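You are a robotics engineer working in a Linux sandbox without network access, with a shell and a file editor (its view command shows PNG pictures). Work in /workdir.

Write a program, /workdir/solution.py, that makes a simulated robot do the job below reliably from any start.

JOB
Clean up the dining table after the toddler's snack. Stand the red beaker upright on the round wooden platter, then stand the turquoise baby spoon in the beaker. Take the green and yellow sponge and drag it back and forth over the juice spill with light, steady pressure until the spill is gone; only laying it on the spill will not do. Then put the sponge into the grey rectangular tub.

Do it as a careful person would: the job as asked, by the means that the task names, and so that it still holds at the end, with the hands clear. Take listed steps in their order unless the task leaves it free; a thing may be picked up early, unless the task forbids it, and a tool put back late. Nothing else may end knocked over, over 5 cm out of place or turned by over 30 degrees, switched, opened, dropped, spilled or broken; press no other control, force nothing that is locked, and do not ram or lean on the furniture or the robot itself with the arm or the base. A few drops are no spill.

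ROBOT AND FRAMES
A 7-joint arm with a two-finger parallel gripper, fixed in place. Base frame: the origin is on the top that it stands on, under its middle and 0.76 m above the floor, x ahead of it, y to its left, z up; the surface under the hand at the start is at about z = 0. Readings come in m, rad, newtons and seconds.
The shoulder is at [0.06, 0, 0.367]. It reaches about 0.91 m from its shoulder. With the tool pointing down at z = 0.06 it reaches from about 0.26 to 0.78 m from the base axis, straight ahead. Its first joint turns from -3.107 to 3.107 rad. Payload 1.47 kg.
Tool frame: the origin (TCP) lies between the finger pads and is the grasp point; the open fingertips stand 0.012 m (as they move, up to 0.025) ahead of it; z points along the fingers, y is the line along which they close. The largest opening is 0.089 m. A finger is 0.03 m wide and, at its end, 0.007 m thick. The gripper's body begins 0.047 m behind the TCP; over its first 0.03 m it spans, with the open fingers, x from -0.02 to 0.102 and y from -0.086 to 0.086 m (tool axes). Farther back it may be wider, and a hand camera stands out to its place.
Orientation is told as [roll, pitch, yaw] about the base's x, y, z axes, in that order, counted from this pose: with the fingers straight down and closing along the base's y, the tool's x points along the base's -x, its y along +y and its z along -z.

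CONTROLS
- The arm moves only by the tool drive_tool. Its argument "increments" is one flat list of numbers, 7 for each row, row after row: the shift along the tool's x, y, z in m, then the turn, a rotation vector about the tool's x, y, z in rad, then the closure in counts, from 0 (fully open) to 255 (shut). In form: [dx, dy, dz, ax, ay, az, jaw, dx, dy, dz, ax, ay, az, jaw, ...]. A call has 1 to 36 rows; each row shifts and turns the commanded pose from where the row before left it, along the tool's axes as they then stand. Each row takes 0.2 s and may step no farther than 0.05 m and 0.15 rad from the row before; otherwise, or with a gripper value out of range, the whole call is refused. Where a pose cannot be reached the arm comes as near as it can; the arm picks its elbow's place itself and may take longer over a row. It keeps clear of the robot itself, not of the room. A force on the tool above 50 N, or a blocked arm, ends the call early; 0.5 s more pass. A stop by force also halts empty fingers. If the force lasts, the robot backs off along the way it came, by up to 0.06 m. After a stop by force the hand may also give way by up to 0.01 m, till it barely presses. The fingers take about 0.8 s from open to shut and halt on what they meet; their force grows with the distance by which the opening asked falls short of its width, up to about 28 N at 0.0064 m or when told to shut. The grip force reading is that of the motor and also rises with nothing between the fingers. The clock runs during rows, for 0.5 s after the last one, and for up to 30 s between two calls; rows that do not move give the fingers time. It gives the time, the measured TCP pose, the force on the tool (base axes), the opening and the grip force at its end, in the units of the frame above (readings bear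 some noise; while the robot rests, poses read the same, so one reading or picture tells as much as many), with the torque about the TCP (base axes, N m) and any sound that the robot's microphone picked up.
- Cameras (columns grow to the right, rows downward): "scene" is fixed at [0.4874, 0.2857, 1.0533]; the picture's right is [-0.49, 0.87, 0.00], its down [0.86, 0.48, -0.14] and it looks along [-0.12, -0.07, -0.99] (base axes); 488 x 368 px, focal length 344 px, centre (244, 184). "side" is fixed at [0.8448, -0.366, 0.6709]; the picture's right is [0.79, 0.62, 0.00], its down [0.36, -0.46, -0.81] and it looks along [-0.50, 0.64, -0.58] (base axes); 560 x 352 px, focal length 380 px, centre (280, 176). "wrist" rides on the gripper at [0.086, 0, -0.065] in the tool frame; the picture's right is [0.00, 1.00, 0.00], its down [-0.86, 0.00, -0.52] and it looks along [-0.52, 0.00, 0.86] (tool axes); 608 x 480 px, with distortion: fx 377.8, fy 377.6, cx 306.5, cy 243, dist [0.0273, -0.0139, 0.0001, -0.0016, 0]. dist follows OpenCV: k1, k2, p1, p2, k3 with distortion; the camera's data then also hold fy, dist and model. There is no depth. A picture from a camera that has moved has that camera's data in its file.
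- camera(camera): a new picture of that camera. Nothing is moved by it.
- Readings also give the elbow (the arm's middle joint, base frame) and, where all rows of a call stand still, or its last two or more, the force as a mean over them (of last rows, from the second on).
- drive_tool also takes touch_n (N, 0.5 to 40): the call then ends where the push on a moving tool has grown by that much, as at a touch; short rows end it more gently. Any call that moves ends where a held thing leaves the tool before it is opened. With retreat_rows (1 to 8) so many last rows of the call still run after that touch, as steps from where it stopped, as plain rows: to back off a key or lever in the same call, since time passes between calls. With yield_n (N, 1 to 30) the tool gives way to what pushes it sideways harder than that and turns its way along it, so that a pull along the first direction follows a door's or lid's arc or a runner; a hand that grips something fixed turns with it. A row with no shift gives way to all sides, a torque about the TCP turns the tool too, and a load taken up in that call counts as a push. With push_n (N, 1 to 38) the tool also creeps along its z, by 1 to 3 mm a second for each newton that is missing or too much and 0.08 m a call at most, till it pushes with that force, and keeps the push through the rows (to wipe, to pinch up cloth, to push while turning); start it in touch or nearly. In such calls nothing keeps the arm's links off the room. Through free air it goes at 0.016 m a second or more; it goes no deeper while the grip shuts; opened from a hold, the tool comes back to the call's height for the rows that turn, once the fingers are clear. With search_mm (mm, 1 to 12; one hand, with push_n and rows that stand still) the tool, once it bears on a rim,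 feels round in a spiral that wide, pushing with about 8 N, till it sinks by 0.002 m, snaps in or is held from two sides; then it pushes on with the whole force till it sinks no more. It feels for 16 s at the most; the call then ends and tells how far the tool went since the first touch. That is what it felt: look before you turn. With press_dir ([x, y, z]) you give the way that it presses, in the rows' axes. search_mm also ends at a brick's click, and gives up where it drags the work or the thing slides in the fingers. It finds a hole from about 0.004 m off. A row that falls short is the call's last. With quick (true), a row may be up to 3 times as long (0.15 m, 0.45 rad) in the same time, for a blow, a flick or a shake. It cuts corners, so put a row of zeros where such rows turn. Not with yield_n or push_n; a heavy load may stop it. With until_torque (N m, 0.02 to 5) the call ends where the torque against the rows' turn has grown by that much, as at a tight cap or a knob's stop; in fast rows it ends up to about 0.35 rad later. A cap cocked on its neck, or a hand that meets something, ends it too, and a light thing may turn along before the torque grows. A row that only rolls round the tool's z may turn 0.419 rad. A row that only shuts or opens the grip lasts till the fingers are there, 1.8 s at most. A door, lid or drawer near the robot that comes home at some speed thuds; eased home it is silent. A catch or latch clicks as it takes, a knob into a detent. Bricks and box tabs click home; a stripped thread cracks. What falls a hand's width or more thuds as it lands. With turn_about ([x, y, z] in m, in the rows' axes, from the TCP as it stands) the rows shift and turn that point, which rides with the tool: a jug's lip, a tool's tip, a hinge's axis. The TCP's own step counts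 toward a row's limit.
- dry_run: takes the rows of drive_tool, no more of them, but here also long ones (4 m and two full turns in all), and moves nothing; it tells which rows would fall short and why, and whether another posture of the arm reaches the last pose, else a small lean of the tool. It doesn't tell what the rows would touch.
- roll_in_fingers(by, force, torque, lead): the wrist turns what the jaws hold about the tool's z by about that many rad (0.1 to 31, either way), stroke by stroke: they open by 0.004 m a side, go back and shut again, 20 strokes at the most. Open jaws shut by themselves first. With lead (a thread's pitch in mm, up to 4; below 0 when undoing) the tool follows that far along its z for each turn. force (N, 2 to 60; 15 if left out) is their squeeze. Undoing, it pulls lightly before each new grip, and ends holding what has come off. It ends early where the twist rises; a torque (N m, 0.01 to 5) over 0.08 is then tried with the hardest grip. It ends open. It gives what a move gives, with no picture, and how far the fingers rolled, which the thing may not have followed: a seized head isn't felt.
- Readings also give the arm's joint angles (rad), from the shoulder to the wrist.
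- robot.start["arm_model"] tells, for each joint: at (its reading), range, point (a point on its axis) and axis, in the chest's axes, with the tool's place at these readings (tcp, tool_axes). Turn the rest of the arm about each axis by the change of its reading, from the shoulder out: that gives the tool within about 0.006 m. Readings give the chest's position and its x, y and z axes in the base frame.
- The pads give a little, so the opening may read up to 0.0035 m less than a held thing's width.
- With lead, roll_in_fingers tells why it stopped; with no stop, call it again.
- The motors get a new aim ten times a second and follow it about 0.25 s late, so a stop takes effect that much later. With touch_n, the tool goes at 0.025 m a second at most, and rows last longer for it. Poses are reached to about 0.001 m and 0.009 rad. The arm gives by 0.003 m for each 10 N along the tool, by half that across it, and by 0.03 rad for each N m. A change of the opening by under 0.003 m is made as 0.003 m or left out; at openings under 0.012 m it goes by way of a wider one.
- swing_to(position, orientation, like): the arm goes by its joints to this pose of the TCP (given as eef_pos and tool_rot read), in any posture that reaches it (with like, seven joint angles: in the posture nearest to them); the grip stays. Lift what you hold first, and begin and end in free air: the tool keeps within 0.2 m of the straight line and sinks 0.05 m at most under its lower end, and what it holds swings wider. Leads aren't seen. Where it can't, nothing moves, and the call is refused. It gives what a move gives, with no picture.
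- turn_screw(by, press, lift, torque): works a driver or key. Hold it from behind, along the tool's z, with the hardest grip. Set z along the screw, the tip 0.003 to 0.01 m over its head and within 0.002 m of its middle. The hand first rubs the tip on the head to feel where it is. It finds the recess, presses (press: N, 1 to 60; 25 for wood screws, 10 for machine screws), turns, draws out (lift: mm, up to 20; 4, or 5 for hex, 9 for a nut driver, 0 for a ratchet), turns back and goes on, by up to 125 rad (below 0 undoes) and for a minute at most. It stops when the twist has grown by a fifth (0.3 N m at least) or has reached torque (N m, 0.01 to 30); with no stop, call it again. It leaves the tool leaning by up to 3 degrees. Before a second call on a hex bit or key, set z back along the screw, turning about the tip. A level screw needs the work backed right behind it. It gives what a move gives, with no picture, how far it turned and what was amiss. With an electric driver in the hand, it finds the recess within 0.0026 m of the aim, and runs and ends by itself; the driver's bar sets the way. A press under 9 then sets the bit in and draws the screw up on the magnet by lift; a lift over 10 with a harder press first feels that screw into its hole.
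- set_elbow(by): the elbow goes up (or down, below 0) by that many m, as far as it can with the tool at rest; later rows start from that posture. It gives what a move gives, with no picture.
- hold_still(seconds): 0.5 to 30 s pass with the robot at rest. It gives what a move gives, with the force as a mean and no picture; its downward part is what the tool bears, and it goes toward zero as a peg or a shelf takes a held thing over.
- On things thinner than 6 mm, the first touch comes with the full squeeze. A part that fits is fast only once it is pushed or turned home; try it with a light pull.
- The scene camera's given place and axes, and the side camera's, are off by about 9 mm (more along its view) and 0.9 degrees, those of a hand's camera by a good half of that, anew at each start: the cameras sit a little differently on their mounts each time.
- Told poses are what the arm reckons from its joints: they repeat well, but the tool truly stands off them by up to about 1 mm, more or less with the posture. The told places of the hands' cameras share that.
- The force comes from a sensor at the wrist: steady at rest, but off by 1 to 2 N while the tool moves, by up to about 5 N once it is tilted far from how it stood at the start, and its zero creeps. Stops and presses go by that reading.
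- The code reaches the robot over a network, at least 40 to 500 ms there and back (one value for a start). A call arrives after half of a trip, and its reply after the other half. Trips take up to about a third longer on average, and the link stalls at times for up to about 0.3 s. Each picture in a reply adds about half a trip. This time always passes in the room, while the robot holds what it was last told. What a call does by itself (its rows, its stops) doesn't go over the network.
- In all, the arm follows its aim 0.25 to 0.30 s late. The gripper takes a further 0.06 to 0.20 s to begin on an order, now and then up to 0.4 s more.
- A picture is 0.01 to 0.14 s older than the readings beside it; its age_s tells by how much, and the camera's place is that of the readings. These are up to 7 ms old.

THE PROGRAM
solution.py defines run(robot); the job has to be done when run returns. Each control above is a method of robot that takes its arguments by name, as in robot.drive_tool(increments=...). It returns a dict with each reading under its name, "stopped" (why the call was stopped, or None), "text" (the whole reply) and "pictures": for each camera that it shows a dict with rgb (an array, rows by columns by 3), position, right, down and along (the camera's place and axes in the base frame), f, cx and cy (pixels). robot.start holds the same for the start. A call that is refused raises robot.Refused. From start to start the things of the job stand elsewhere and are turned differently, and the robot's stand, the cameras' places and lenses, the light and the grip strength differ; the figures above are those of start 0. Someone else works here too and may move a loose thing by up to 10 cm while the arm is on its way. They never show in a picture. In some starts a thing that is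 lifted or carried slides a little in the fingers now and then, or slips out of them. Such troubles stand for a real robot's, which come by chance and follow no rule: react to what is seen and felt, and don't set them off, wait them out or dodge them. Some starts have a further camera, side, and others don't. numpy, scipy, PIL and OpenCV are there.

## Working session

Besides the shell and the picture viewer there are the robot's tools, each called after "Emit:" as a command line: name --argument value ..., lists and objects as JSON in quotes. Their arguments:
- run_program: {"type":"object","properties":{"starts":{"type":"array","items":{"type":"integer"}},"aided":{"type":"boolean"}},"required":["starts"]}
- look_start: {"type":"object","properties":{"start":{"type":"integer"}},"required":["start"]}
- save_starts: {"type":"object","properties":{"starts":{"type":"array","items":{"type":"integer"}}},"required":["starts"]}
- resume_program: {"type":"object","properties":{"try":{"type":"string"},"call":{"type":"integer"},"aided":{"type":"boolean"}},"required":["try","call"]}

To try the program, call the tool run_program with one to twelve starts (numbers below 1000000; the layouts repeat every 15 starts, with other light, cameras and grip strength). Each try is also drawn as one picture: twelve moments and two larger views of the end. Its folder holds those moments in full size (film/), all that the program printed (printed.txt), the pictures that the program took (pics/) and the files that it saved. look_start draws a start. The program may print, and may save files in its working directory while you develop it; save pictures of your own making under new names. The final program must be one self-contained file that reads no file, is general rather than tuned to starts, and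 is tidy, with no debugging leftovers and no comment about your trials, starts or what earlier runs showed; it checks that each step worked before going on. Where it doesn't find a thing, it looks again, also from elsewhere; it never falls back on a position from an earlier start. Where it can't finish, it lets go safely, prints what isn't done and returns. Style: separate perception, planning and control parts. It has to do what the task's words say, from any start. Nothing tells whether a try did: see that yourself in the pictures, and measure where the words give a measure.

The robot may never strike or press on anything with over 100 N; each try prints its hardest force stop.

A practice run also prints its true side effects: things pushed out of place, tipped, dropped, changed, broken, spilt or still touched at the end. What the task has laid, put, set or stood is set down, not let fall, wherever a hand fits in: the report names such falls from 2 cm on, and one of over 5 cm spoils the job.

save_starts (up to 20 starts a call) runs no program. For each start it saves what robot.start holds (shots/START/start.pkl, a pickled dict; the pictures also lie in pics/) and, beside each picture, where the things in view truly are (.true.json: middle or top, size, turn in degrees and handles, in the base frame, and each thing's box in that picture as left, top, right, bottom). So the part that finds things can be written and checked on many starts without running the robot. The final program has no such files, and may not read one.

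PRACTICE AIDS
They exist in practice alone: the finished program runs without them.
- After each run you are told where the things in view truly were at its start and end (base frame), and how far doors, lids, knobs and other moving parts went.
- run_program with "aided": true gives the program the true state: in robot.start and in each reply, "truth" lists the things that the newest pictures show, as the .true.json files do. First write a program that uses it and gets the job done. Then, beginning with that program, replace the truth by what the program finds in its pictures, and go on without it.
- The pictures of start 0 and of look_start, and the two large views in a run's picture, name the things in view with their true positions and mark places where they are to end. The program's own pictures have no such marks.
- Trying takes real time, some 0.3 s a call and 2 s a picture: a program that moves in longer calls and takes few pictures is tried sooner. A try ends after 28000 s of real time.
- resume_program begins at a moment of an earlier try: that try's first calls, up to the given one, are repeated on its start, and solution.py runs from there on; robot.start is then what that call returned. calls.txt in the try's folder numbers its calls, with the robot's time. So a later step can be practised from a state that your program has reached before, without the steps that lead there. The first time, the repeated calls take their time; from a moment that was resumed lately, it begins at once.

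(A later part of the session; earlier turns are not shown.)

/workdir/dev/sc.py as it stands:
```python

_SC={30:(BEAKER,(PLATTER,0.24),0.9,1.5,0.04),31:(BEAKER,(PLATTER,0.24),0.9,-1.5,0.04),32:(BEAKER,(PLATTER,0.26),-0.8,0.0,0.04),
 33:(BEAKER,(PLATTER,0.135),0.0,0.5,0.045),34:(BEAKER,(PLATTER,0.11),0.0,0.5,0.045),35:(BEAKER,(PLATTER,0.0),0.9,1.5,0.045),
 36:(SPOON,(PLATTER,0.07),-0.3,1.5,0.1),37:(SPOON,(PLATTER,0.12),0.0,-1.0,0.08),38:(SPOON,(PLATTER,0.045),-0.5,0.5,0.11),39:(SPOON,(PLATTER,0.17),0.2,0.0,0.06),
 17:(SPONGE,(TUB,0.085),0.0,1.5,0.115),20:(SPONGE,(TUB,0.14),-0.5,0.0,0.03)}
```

```bash
cd /workdir && cat mk.sh && wc parts/*.py && ls dev
```

```text
#!/bin/bash
# mk.sh [final|faults]
cd /workdir; cat parts/*.py > solution.py; [ "$1" = final ] || cat dev/hooks.py >> solution.py; [ "$1" = faults ] && cat dev/faults.py dev/sc.py >> solution.py; python -B -c "import solution"
  135   457  4222 parts/00_head.py
  197  1066  9157 parts/10_view.py
  402  2035 18103 parts/20_find.py
  352  2139 18120 parts/30_plan.py
  118   446  4784 parts/40_control.py
  337  1337 14670 parts/50_job.py
 1541  7480 69056 total
common.py
ed.py
faults.py
g.py
hooks.py
inhand.py
lg.sh
lib0.py
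mont.py
mounts.pkl
o.py
sc.py
sol.py
t_cal.py
t_col.py
t_find.py
t_plan.py
t_plan2.py
t_scene.py
t_tub.py
v.py
v2.py
```

```bash
cd /workdir && cat parts/00_head.py parts/10_view.py
```

```text
"""Clears the table after a snack: beaker onto the platter, spoon into the beaker,
spill wiped up with the sponge, sponge into the tub.

The parts are geometry, perception, planning, control and the job that joins them.
Lengths are in m and angles in rad, in the base frame unless said otherwise.
"""
import contextlib
import itertools
from collections import namedtuple
from dataclasses import dataclass, replace
from functools import cache, cached_property

import cv2
import numpy as np
from scipy import ndimage
from scipy.optimize import least_squares, minimize
from scipy.spatial import ConvexHull
from scipy.spatial.transform import Rotation

# ======================================================================================
# Geometry
# ======================================================================================

UP = np.array([0.0, 0.0, 1.0])
FINGERS_DOWN = np.diag([-1.0, 1.0, -1.0])
ARM_AXIS = np.array([0.06, 0.0, 0.0])
PLATE_X, PLATE_Y, PLATE_Z = (-0.14, 0.14), (-0.129, 0.216), (0.07, 0.101)  # the robot's base

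BEAKER_HEIGHT, BEAKER_FOOT_RADIUS, BEAKER_RIM_RADIUS = 0.085, 0.027, 0.0343
BEAKER_FLOOR = 0.004
PLATTER_RADIUS, PLATTER_HEIGHT, PLATTER_FLOOR = 0.13, 0.02, 0.006
SPOON_LENGTH, SPOON_THICKNESS = 0.15, 0.006
SPONGE_SIZE = np.array([0.0943, 0.0646, 0.032])
TUB_SIZE = np.array([0.16, 0.10, 0.09])
TUB_WALL = 0.003
FULL_OPENING, RELEASE_OPENING, FINGER_HALF_WIDTH = 0.0889, 0.072, 0.015


def wrap(angle):
    return (angle + np.pi) % (2 * np.pi) - np.pi


def turn(vector):
    return Rotation.from_rotvec(vector).as_matrix()


def turn_vector(matrix):
    return Rotation.from_matrix(matrix).as_rotvec()


def level(azimuth):
    return np.array([np.cos(azimuth), np.sin(azimuth), 0.0])


def azimuth_of(vector):
    return float(np.arctan2(vector[1], vector[0]))


def bearing_of(point):
    return azimuth_of(point - ARM_AXIS)


def plan_distance(a, b):
    return float(np.hypot(a[0] - b[0], a[1] - b[1]))


def at_height(point, z):
    return np.array([point[0], point[1], z], float)


def ramp(value, start, end):
    """0 up to `start`, then growing so that it is 1 at `end`."""
    return max(0.0, float((value - start) / (end - start)))


def ring(radius, z, count=36):
    angles = np.arange(count) * 2 * np.pi / count
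    return np.c_[radius * np.cos(angles), radius * np.sin(angles), np.full(count, z)]


def lattice(*axes):
    return np.array(list(itertools.product(*axes)), float)


def hand_rotation(heading, pitch=0.0):
    """Fingers down, hand camera towards `heading`, fingers swung that way by `pitch`."""
    return turn(UP * (heading - np.pi)) @ FINGERS_DOWN @ turn([0.0, pitch, 0.0])


def finger_reach(width):
    """How far the fingertips stand ahead of the TCP at this opening."""
    return float(np.interp(width, [0.0, 0.014, 0.034, 0.06, 0.075, 0.089],
                           [0.0246, 0.0254, 0.0249, 0.0212, 0.0173, 0.0124]))


def pad_centre(width):
    return np.array([0.0, 0.0, finger_reach(width) - 0.008])


@dataclass
class Pose:
    position: np.ndarray
    rotation: np.ndarray

    def __matmul__(self, other):
        return Pose(self.apply(other.position), self.rotation @ other.rotation)

    def apply(self, points):
        return np.asarray(points, float) @ self.rotation.T + self.position

    def inverse(self):
        return Pose(-self.rotation.T @ self.position, self.rotation.T)

    def shifted(self, offset):
        return Pose(self.position + offset, self.rotation)

    def gap(self, other):
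        """The distance and the angle to another pose."""
        return (float(np.linalg.norm(other.position - self.position)),
                float(np.linalg.norm(turn_vector(self.rotation.T @ other.rotation))))

    def towards(self, other, share):
        rotation = self.rotation @ turn(share * turn_vector(self.rotation.T @ other.rotation))
        return Pose(self.position + share * (other.position - self.position), rotation)

    @property
    def heading(self):
        return azimuth_of(self.rotation[:, 0])


def pose_with(local, point, rotation):
    """The pose, so turned, that brings one of its own points to a point of the room."""
    return Pose(point - rotation @ np.asarray(local, float), rotation)


# ======================================================================================
# Perception: cameras
# ======================================================================================

PLATE_POINTS = lattice(np.linspace(*PLATE_X, 57), np.linspace(*PLATE_Y, 69), PLATE_Z)


class Grid:
    """A square, level raster onto which pictures are redrawn as if seen from above."""

    def __init__(self, centre, half, step):
        offsets = np.arange(-round(half / step), round(half / step) + 1) * step
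        x, y = np.meshgrid(offsets, offsets)
        self.points = np.dstack([x, y, np.zeros_like(x)]) + centre
        self.step = step

    def point(self, column, row):
        return self.points[0, 0] + self.step * np.array([column, row, 0.0])


def sample_pixels(image, pixels):
    """The image's values at these columns and rows; zero outside it."""
    return ndimage.map_coordinates(np.asarray(image, np.float32),
                                   [pixels[..., 1], pixels[..., 0]], order=1)


def grown(mask, pixels):
    return ndimage.maximum_filter(mask, 2 * pixels + 1)


class View:
    """A picture with its camera's geometry; for the hand camera also the tool's state."""

    def __init__(self, picture, mount=np.zeros(6), white=None, tool=None, width=None):
        self.rgb = np.ascontiguousarray(picture["rgb"], np.uint8)
        self.focal = np.array([picture["f"], picture.get("fy", picture["f"])], float)
        self.middle = np.array([picture["cx"], picture["cy"]], float) - 0.5
        self.lens = np.array(picture.get("dist", np.zeros(5)), float)
        axes = np.column_stack([picture[name] for name in ("right", "down", "along")])
        self.told = Pose(np.array(picture["position"], float), turn(turn_vector(axes)))
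        self.white, self.tool, self.width = white, tool, width
        self.covered = np.zeros(self.rgb.shape[:2], bool)
        self.remount(mount)

    def remount(self, mount):
        """Corrects the told place by a shift and a turn in the camera's own axes."""
        self.pose = self.told @ Pose(mount[:3], turn(mount[3:]))

    def _distort(self, flat):
        k1, k2, p1, p2, k3 = self.lens
        x, y = flat[..., 0], flat[..., 1]
        r2 = np.minimum(x * x + y * y, 2.0)
        radial = 1 + r2 * (k1 + r2 * (k2 + r2 * k3))
        return np.stack([x * radial + 2 * p1 * x * y + p2 * (r2 + 2 * x * x),
                         y * radial + 2 * p2 * x * y + p1 * (r2 + 2 * y * y)], axis=-1)

    def project(self, points):
        local = self.pose.inverse().apply(points)
        flat = np.clip(local[..., :2] / np.maximum(local[..., 2:], 1e-3), -5.0, 5.0)
        return self._distort(flat) * self.focal + self.middle

    def cast(self, pixels, z):
        """Where the rays through these pixels meet the level plane at height z."""
        seen = (np.asarray(pixels, float) - self.middle) / self.focal
        flat = seen
        for _ in range(4):
            flat = flat + seen - self._distort(flat)
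        rays = np.concatenate([flat, np.ones_like(flat[..., :1])], -1) @ self.pose.rotation.T
        drop = self.pose.position[2] - z
        return self.pose.position + rays * drop / np.maximum(-rays[..., 2:], 1e-3)

    def redraw(self, image, grid):
        pixels = self.project(grid.points).astype(np.float32)
        return cv2.remap(image.astype(np.float32), pixels, None, cv2.INTER_LINEAR)

    def sample(self, image, points):
        return sample_pixels(image, self.project(points))

    def outline(self, points):
        """The mask of the convex hull of these points in the picture."""
        mask = np.zeros(self.rgb.shape[:2], np.uint8)
        hull = cv2.convexHull(np.round(self.project(points)).astype(np.int32))
        return cv2.fillConvexPoly(mask, hull, 1) > 0

    def cover(self, points):
        """Marks the pixels that a convex shape with these points hides."""
        local = self.pose.inverse().apply(points)
        in_sight = np.abs(local[:, :2]).max(axis=1) < 1.5 * local[:, 2]
        if in_sight.any():
            self.covered |= grown(self.outline(points[in_sight]), 8)

    def shows(self, points):
        """Whether enough of the place of this shape is in sight to judge it."""
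        outline = self.outline(points)
        return (outline & self.clear_area()).sum() > 0.35 * outline.sum()

    def clear_area(self, margin=0.002):
        """The pixels that are not at the border, behind a finger or otherwise covered."""
        clear = np.pad(~self.covered[3:-3, 3:-3], 3)
        if self.tool is None:
            return clear
        tip, inner = finger_reach(self.width) + margin, self.width / 2 - margin
        across = (-FINGER_HALF_WIDTH - margin, FINGER_HALF_WIDTH + margin)
        sections = ((0.008, 0.0), (0.015, 0.014), (0.024, 0.034))
        for side, (thickness, back) in itertools.product((-1, 1), sections):
            outer = inner + thickness + 2 * margin
            block = lattice(across, (side * inner, side * outer), (tip - back, -0.05))
            clear &= ~self.outline(self.tool.apply(block))
        return clear

    @cached_property
    def grey(self):
        return self.rgb.mean(axis=2, dtype=np.float32)

    @cached_property
    def smooth(self):
        return cv2.GaussianBlur(self.rgb.astype(np.float32), (0, 0), 0.7)

    def cloth_white(self):
        pale = self.smooth[self.smooth.min(axis=2) >= 0.72 * self.smooth.max(axis=2)]
        pale = pale if len(pale) > 500 else self.smooth.reshape(-1, 3)
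        shade = pale.sum(axis=1)
        low, high = np.percentile(shade, [70, 90])
        return np.median(pale[(shade >= low) & (shade <= high)], axis=0)

    @cached_property
    def tones(self):
        """Log red/green, log green/blue and brightness, relative to the cloth's white."""
        white = self.cloth_white() if self.white is None else self.white
        red, green, blue = np.moveaxis(self.smooth / np.maximum(white, 1.0) + 0.04, 2, 0)
        return np.log(red / green), np.log(green / blue), (red + green + blue) / 3

    @property
    def aim(self):
        """The spot of the table in the upper middle of the picture."""
        return self.cast(self.middle * [1.0, 0.75], 0.0)


def best_match(image, patch):
    """The column and row at which the patch fits the image best, and how well."""
    scores = cv2.matchTemplate(image, patch, cv2.TM_CCOEFF_NORMED)
    row, column = np.unravel_index(np.argmax(scores), scores.shape)
    if not (0 < row < scores.shape[0] - 1 and 0 < column < scores.shape[1] - 1):
        return np.array([column, row], float), 0.0
    lines = (scores[row, column - 1:column + 2], scores[row - 1:row + 2, column])
    fine = [(a - c) / (2 * min(a - 2 * b + c, -1e-6)) for a, b, c in lines]
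    return np.array([column, row]) + fine, float(scores[row, column])


def match_table_pattern(first, second):
    """Pairs of pixels that show the same spot of the tablecloth in two views."""
    grid = Grid((first.aim + second.aim) / 2, 0.22, 0.001)
    maps, valid = [], []
    for view in (first, second):
        seen = view.redraw(view.clear_area(0.012), grid) > 0.99
        shade = view.redraw(np.log(view.grey + 10), grid)
        valid.append(ndimage.minimum_filter(seen, 15))
        maps.append((shade - cv2.GaussianBlur(shade, (0, 0), 5)) * valid[-1])
    place, _ = best_match(maps[1][50:-50, 50:-50], maps[0][90:-90, 90:-90])
    right, down = np.round(place - 40).astype(int)
    half, wide = 18, 24
    pairs = []
    for row, column in itertools.product(range(70, len(maps[0]) - 70, 20), repeat=2):
        here = np.s_[row - half:row + half + 1, column - half:column + half + 1]
        there = np.s_[row + down - wide:row + down + wide + 1,
                      column + right - wide:column + right + wide + 1]
        if not (valid[0][here].all() and valid[1][there].all()) or maps[0][here].std() < 0.08:
            continue
        place, score = best_match(maps[1][there], maps[0][here])
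        if score > 0.85:
            moved = place - (wide - half) + (column + right, row + down)
            pairs.append((first.project(grid.point(column, row)),
                          second.project(grid.point(*moved))))
    return np.array(pairs).reshape(-1, 2, 2)


def calibrate_hand_camera(views):
    """The mounting error under which all views show the flat tablecloth alike, or None."""
    spread = np.array([0.008] * 3 + [0.012] * 3)
    mount = np.zeros(6)

    def misfit(candidate, matches):
        for view in views:
            view.remount(candidate)
        gaps = [a.cast(pairs[:, 0], 0.0) - b.cast(pairs[:, 1], 0.0) for a, b, pairs in matches]
        return np.r_[np.vstack(gaps)[:, :2].ravel() / 0.001, candidate / spread]

    for loss in ("soft_l1", "cauchy"):
        matches = [(a, b, match_table_pattern(a, b)) for a, b in itertools.combinations(views, 2)
                   if plan_distance(a.aim, b.aim) < 0.25]
        if sum(len(pairs) > 10 for _, _, pairs in matches) < 3:
            return None
        mount = least_squares(misfit, mount, args=(matches,), x_scale=spread, loss=loss).x
        error = np.median(np.abs(misfit(mount, matches)))
    return mount if error < 0.6 else None
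```

```bash
cd /workdir && cat parts/20_find.py
```

```text
# ======================================================================================
# Perception: things
# ======================================================================================

DIRECTIONS = ring(1.0, 0.0, 48)[:, :2]


def red_mask(view):
    red, yellow, _ = view.tones
    return (red > 0.35) & (red - yellow > 0.25)


def turquoise_mask(view):
    red, yellow, _ = view.tones
    return (red < -0.2) & (yellow < -0.42 * red) & (yellow > 0.3 * red)


def sponge_mask(view):
    red, yellow, _ = view.tones
    return (yellow > 0.12) & (yellow - red > 0.36) & (yellow > -0.42 * red) & (red < 0.25 * yellow)


def amber_mask(view, strength=0.42):
    red, yellow, _ = view.tones
    return (red + yellow > strength) & (red > 0.35 * yellow) & (red < 1.4 * yellow)


def rounded_rectangle(length, width, corner, z):
    centres = lattice(*[(corner - side / 2, side / 2 - corner) for side in (length, width)], [0.0])
    return (centres[:, None] + ring(corner, z, 12)).reshape(-1, 3)


@dataclass(eq=False)
class Kind:
    """What a thing looks like, and the ways in which it can rest on a level surface."""
    name: str
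    hull: np.ndarray
    mask: object
    rests: dict

    def resting(self, rest, x, y, heading, floor=0.0):
        rotation = turn(UP * heading) @ turn(self.rests[rest])
        return Pose(np.array([x, y, floor - (self.hull @ rotation[2]).min()]), rotation)

    @cached_property
    def faces(self):
        return np.unique(ConvexHull(self.hull).equations.round(6), axis=0)


FLAT = {"flat": np.zeros(3)}
BEAKER_TAPER = np.arctan((BEAKER_RIM_RADIUS - BEAKER_FOOT_RADIUS) / BEAKER_HEIGHT)
BEAKER = Kind("beaker",
              np.vstack([ring(BEAKER_FOOT_RADIUS, -BEAKER_HEIGHT / 2),
                         ring(BEAKER_RIM_RADIUS, BEAKER_HEIGHT / 2)]),
              red_mask, {**FLAT, "on its side": np.array([0.0, np.pi / 2 - BEAKER_TAPER, 0.0])})
PLATTER = Kind("platter",
               np.vstack([ring(0.08, -PLATTER_HEIGHT / 2, 48),
                          ring(PLATTER_RADIUS, PLATTER_HEIGHT / 2, 48)]),
               amber_mask, FLAT)
SPOON_TIP = np.array([SPOON_LENGTH / 2, 0.0, 0.0])
SPOON = Kind("spoon",
             np.vstack([lattice([0.0], (-0.0066, 0.0066), (-0.003, 0.002)) - SPOON_TIP,
                        ring(1.0, 0.001) * [0.023, 0.0134, 1.0] - [0.023, 0.0, 0.0] + SPOON_TIP]),
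             turquoise_mask, FLAT)
SPONGE = Kind("sponge",
              np.vstack([rounded_rectangle(*SPONGE_SIZE[:2], 0.0075, side * SPONGE_SIZE[2] / 2)
                         for side in (-1, 1)]),
              sponge_mask, {**FLAT, "on its side": np.array([np.pi / 2, 0.0, 0.0]),
                            "on its end": np.array([0.0, np.pi / 2, 0.0])})
TUB_RIM = rounded_rectangle(*TUB_SIZE[:2], 0.008, TUB_SIZE[2] / 2)
TUB = Kind("tub", np.vstack([TUB_RIM, TUB_RIM * [0.92, 0.88, -1.0]]), None, FLAT)


@dataclass
class Sighting:
    """A thing at a pose; the score tells how well that fits the picture, from 0 to 1."""
    kind: Kind
    pose: Pose
    rest: str = "flat"
    score: float = 1.0
    misfit: np.ndarray | float = 0.0

    @property
    def position(self):
        return self.pose.position

    @property
    def points(self):
        return self.pose.apply(self.kind.hull)

    @property
    def floor(self):
        return float(self.points[:, 2].min())

    @property
    def heading(self):
        return azimuth_of(self.pose.rotation @ turn(self.kind.rests[self.rest])[0])

    def placed(self, frame):
        """The same thing, with its pose taken as told in that frame."""
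        return replace(self, pose=frame @ self.pose)

    def distances(self, points):
        """How far these points lie outside the thing, at the least."""
        faces = self.kind.faces
        return (self.pose.inverse().apply(points) @ faces[:, :3].T + faces[:, 3]).max(axis=-1)

    def offset(self, other):
        """How far another sighting of the same thing stands out of this one."""
        return float(self.distances(other.points).max())


class Silhouette:
    """A patch of colour, told by how far it extends in each direction of the picture."""

    def __init__(self, view, pixels, allowance=0.0):
        self.view, self.pixels = view, pixels
        self.extent = (pixels @ DIRECTIONS.T).max(axis=0) + 0.5 + allowance

    @cached_property
    def clear(self):
        return self.view.clear_area()

    def hidden(self, points):
        """The directions in which the outline of this shape can't be seen."""
        pixels = self.view.project(points)
        return sample_pixels(self.clear, pixels[(pixels @ DIRECTIONS.T).argmax(axis=0)]) < 0.5

    def misfit(self, points, hidden):
        excess = (self.view.project(points) @ DIRECTIONS.T).max(axis=0) - self.extent
        return np.where(hidden, np.minimum(excess, 0.0), excess)

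    def overlap(self, points):
        """How well patch and shape cover each other, from 0 to 1."""
        whole = self.view.outline(points)
        seen = np.zeros(whole.shape, np.uint8)
        seen = cv2.fillConvexPoly(seen, cv2.convexHull(self.pixels), 1) > 0
        either = ((whole | seen) & self.clear).sum()
        return float((whole & seen & self.clear).sum() / max(either, 1))

    def fit(self, hull, pose_of, guess, spread):
        """The pose, of those that `pose_of` gives, in which the hull has this outline."""
        guess, spread = np.array(guess, float), np.array(spread, float)

        def misfit(values, hidden):
            return np.r_[self.misfit(pose_of(values).apply(hull), hidden) / 1.5,
                         (values - guess) / spread]

        values = guess
        for loss in ("soft_l1", "cauchy"):
            result = least_squares(misfit, values, args=(self.hidden(pose_of(values).apply(hull)),),
                                   x_scale=spread, loss=loss, max_nfev=25, ftol=1e-3)
            values = result.x
        return pose_of(values), result.cost


def opened(mask, size):
    kernel = cv2.getStructuringElement(cv2.MORPH_ELLIPSE, (size, size))
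    return cv2.morphologyEx(mask.astype(np.uint8), cv2.MORPH_OPEN, kernel)


def silhouettes(view, mask):
    """The mask's patches, largest first."""
    mask = cv2.morphologyEx(mask.astype(np.uint8), cv2.MORPH_CLOSE, np.ones((3, 3), np.uint8))
    contours, _ = cv2.findContours(mask, cv2.RETR_EXTERNAL, cv2.CHAIN_APPROX_NONE)
    contours = sorted(contours, key=cv2.contourArea, reverse=True)
    return [Silhouette(view, contour[:, 0]) for contour in contours[:12]
            if cv2.contourArea(contour) >= 12]


def patches_of(kind, view):
    """The patches of a thing's colour, without the specks of the cloth's pattern."""
    size = 5 if kind is PLATTER else 1 if kind is SPOON and view.tool is None else 3
    return silhouettes(view, opened(kind.mask(view), size))


def patch_at(sighting, view):
    """All of the thing's colour that reaches into its expected outline, or None."""
    region = grown(view.outline(sighting.points), 10)
    parts = [patch.pixels for patch in patches_of(sighting.kind, view)
             if cv2.contourArea(patch.pixels) > 80 and sample_pixels(region, patch.pixels).any()]
    return Silhouette(view, np.vstack(parts)) if parts else None


def within_reach(point):
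    return 0.1 < plan_distance(point, ARM_AXIS) < 0.97


def find_coloured(kind, view, floor_at=lambda point: 0.0):
    """Everything in the view that looks like this kind of thing, best first."""
    length = np.ptp(kind.hull, axis=0).max()
    found = []
    for patch in patches_of(kind, view):
        spots = view.cast(patch.pixels, np.ptp(kind.hull[:, 2]) / 2)
        (x, y), sides, degrees = cv2.minAreaRect(spots[:, :2].astype(np.float32))
        if not (0.4 * length < max(sides) < 2.2 * length and within_reach((x, y))):
            continue
        along = np.radians(degrees) + (np.pi / 2 if sides[1] > sides[0] else 0.0)
        floor, fits = floor_at((x, y)), []
        for rest in kind.rests:
            is_round = rest == "flat" and kind in (BEAKER, PLATTER)
            turns = (0.0,) if is_round else (0.0, np.pi / 2 if kind is SPONGE else np.pi)
            for heading in along + np.array(turns):
                pose, cost = patch.fit(kind.hull, lambda values: kind.resting(rest, *values, floor),
                                       [x, y, heading], [0.1, 0.1, 2.0])
                fits.append((cost if rest == "flat" else 1.3 * cost + 4.0, rest, pose))
        _, rest, pose = min(fits, key=lambda fit: fit[0])
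        points = pose.apply(kind.hull)
        score = patch.overlap(points) * min(1.0, 1.3 - patch.hidden(points).mean())
        if kind is SPONGE and np.mean(view.tones[0][view.outline(points)] < -0.25) < 0.3:
            score *= 0.75
        found.append(Sighting(kind, pose, rest, score))
    return sorted(found, key=lambda sighting: -sighting.score)


def follow(sighting, view):
    """The thing as this view shows it; None if it is seen not to rest about where it was."""
    if not view.shows(sighting.points):
        return sighting
    patch = patch_at(sighting, view)
    if patch is None:
        return None

    def moved(values):
        return Pose(sighting.position + [*values[:2], 0.0],
                    turn(UP * values[2]) @ sighting.pose.rotation)

    pose, _ = patch.fit(sighting.kind.hull, moved, np.zeros(3), [0.01, 0.01, 0.2])
    score = patch.overlap(pose.apply(sighting.kind.hull))
    return replace(sighting, pose=pose, score=score) if score > 0.6 else None


def follow_in_hand(held, view, may_have_slid):
    """The held thing, in the tool frame, as the hand camera shows it; None if it sits badly.

    Only a change of the outline since the last look counts, so that a squeezed or
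    imperfectly known shape isn't taken for a slide.
    """
    expected = held.placed(view.tool)
    if not view.shows(expected.points):
        return held
    patch = patch_at(expected, view)
    if patch is None:
        return None
    pads, pose = Pose(pad_centre(view.width), np.eye(3)), expected.pose

    def slid(values):
        slide = Pose(np.array([values[0], 0.0, values[1]]), turn([0.0, values[2], 0.0]))
        return view.tool @ pads @ slide @ pads.inverse() @ held.pose

    if may_have_slid:
        mended = Silhouette(view, patch.pixels, held.misfit)
        pose, _ = mended.fit(held.kind.hull, slid, np.zeros(3), [0.004, 0.004, 0.1])
    points = pose.apply(held.kind.hull)
    seen = replace(held, pose=view.tool.inverse() @ pose, score=patch.overlap(points),
                   misfit=patch.misfit(points, patch.hidden(points)))
    return seen if seen.score > 0.5 and seen.distances(pads.position) < 0.02 else None


def tub_likeness(view):
    """About 1 on the tub's dull greenish grey, and below 0 on the pale pinkish cloth."""
    red, yellow, light = (cv2.GaussianBlur(tone, (0, 0), 1.0) for tone in view.tones)
    likeness = np.clip((yellow - red) / 0.07, -1.0, 1.0) + np.clip(0.55 - light, -0.4, 0.2)
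    return np.where(np.hypot(red, yellow) < 0.16, likeness, -0.5).astype(np.float32)


def fit_tub(pose, view):
    """Moves the tub's outline from this pose to where it parts grey from cloth best."""
    likeness, clear = tub_likeness(view), view.clear_area().astype(np.float32)
    per_metre = view.focal[0] / np.linalg.norm(pose.apply(TUB_RIM[0]) - view.pose.position)

    def contrasts(values, band):
        corners = view.project(TUB.resting("flat", *values).apply(TUB.hull))
        corners = cv2.convexHull(corners.astype(np.float32))[:, 0].astype(float)
        corners = np.vstack([corners, corners[:1]])
        run = np.r_[0.0, np.cumsum(np.linalg.norm(np.diff(corners, axis=0), axis=1))]
        steps = np.linspace(0.0, run[-1], 241)
        edge = np.c_[np.interp(steps, run, corners[:, 0]), np.interp(steps, run, corners[:, 1])]
        outward = np.gradient(edge, steps, axis=0)[:, ::-1] * [1.0, -1.0]
        across = np.linspace(0.15, 1.0, 4)[:, None, None] * max(band * per_metre, 2.0) * outward
        sides = np.array([edge - across, edge + across])
        inside, outside = sample_pixels(likeness, sides).mean(axis=1)
        return (inside - outside)[sample_pixels(clear, sides).min(axis=(0, 1)) > 0.9]

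    values = np.array([*pose.position[:2], pose.heading])
    for band in (0.015, 0.004):
        simplex = values + np.vstack([np.zeros(3), np.diag([1.0, 1.0, 12.0])]) * band / 2
        values = minimize(lambda v: -contrasts(v, band).sum(), values, method="Nelder-Mead",
                          options={"initial_simplex": simplex, "xatol": 3e-4, "fatol": 1.0}).x
    edge = contrasts(values, 0.006)
    score = float(np.mean(edge > 0.3)) if len(edge) > 40 else 0.0
    return Sighting(TUB, TUB.resting("flat", *values), score=score)


def find_tubs(view):
    """Dark grey rectangles of the tub's size with cloth on all four sides, best first."""
    centre, half = (view.aim, 0.3) if view.tool is not None else (ARM_AXIS, 1.08)
    grid = Grid(at_height(centre, TUB_SIZE[2]), half, 0.005)
    clear = view.clear_area()
    likeness = tub_likeness(view) * clear
    maps = [view.redraw(image, grid) for image in (likeness * (view.tones[2] < 0.7), likeness)]
    x, y = np.moveaxis(Grid(np.zeros(3), 0.14, grid.step).points[..., :2], 2, 0)
    headings, scores = np.radians(np.arange(0, 180, 10)), []

    def mean_over(image, region):
        return cv2.filter2D(image, -1, (region / region.sum()).astype(np.float32))

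    for heading in headings:
        along, across = (x * a[0] + y * a[1] for a in (level(heading), level(heading + np.pi / 2)))
        between = np.abs(along) < TUB_SIZE[0] / 2, np.abs(across) < TUB_SIZE[1] / 2
        strips = [(np.abs(side * axis - size / 2 - 0.025) < 0.015) & span for side in (-1, 1)
                  for axis, size, span in zip((along, across), TUB_SIZE, between[::-1])]
        around = np.max([mean_over(maps[1], strip) for strip in strips], axis=0)
        scores.append(mean_over(maps[0], between[0] & between[1]) - np.maximum(around, -0.2))
    best = np.max(scores, axis=0)
    peaks = np.argwhere((best == ndimage.maximum_filter(best, 21)) & (best > 0.3))
    found = []
    for row, column in sorted(peaks, key=lambda peak: -best[tuple(peak)])[:3]:
        heading = headings[np.argmax([score[row, column] for score in scores])]
        seen = fit_tub(TUB.resting("flat", *grid.point(column, row)[:2], heading), view)
        seen.score *= min(1.0, 0.4 + best[row, column])
        found += [seen] * within_reach(seen.position)
    return sorted(found, key=lambda sighting: -sighting.score)


def find(kind, view, floor_at):
    if kind is TUB:
        return find_tubs(view)
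    return find_coloured(kind, view) if kind is PLATTER else find_coloured(kind, view, floor_at)


@dataclass
class Spill:
    """The wet spots of the table, each with the strength of its amber tint."""
    spots: np.ndarray
    tints: np.ndarray

    @property
    def position(self):
        return self.spots.mean(axis=0)


def find_spill(view, near, radius, things):
    """The amber film on the cloth around this spot, apart from the things, or None."""
    mask = amber_mask(view, 0.34) & view.clear_area()
    for thing in things:
        mask &= ~grown(view.outline(thing.points), 4 if view.tool is None else 12)
    grid = Grid(at_height(near, 0.0), radius + 0.06, 0.002)
    tint = view.redraw(view.tones[0] + view.tones[1], grid)
    wet = view.redraw(mask, grid) > 0.5
    labels, count = ndimage.label(opened(ndimage.binary_closing(wet, iterations=2), 9))
    candidates = []
    for label in range(1, count + 1):
        core = labels == label
        strength = np.median(tint[core])
        cells = ndimage.binary_dilation(core, iterations=8, mask=wet) & (tint > 0.65 * strength)
        spill, area = Spill(grid.points[cells], tint[cells]), cells.sum() * grid.step ** 2
        distance = plan_distance(spill.position, near)
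        if 0.0006 < area < 0.02 and distance < radius and 0.42 < strength < 1.1:
            candidates.append((distance, spill))
    return min(candidates, key=lambda pair: pair[0])[1] if candidates else None


def left_of_spill(spill, view):
    """The spill's spots that are still wet, or None if the view doesn't show it whole."""
    if np.mean(view.sample(view.clear_area(), spill.spots) > 0.9) < 0.98:
        return None
    red, yellow, light = view.tones
    amber = (red + yellow) * (amber_mask(view, 0.0) & (light > 0.3))
    tints = view.sample(cv2.medianBlur(amber, 5), spill.spots)
    return spill.spots[tints > np.maximum(0.16, spill.tints - 0.45)]


def spoon_stands_in(beaker, view):
    """Whether a turquoise handle rises out of the beaker's mouth, leaning on its rim."""
    foot = beaker.position - UP * BEAKER_HEIGHT / 2
    mask = turquoise_mask(view)
    mouth = view.outline(foot + ring(BEAKER_RIM_RADIUS, BEAKER_HEIGHT))
    handles = [foot + ring(BEAKER_RIM_RADIUS - 0.005 + slope * rise, BEAKER_HEIGHT + rise, 120)
               for slope in (0.0, 0.2, 0.4, 0.6) for rise in np.linspace(-0.015, 0.035, 11)]
    cover = view.sample(grown(mask, 1), np.array(handles)).reshape(4, 11, -1).mean(axis=1)
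    room = view.outline(np.vstack([beaker.points, foot + ring(0.085, 0.135)]))
    nearby = view.outline(foot + ring(0.15, BEAKER_HEIGHT))
    return bool(cover.max() > 0.85 and (mask & mouth).any()
                and (mask & room).sum() > 0.85 * (mask & nearby).sum())


def looks_into(tub, view):
    """Whether the place of the tub's mouth shows plain walls and not the cloth's pattern."""
    shade = cv2.GaussianBlur(np.log(view.grey + 10), (0, 0), 1.2)
    mouth = view.outline(tub.pose.apply(TUB_RIM * [0.9, 0.86, 1.0])) & view.clear_area()
    return bool(np.sum(np.hypot(*np.gradient(shade))[mouth] > 0.06) <= 0.3 * mouth.sum())


def sponge_lies_in(tub, view):
    """Whether the sponge shows through the tub's mouth, and none of it beside it."""
    mask = opened(sponge_mask(view), 3) > 0
    mouth = view.outline(tub.pose.apply(TUB_RIM))
    beside = view.outline(tub.pose.apply(TUB_RIM * [1.5, 1.8, 1.0])) & ~grown(mouth, 3)
    return bool(mask[mouth].mean() > 0.06 and mask[beside].sum() < 0.1 * mask[mouth].sum())
```

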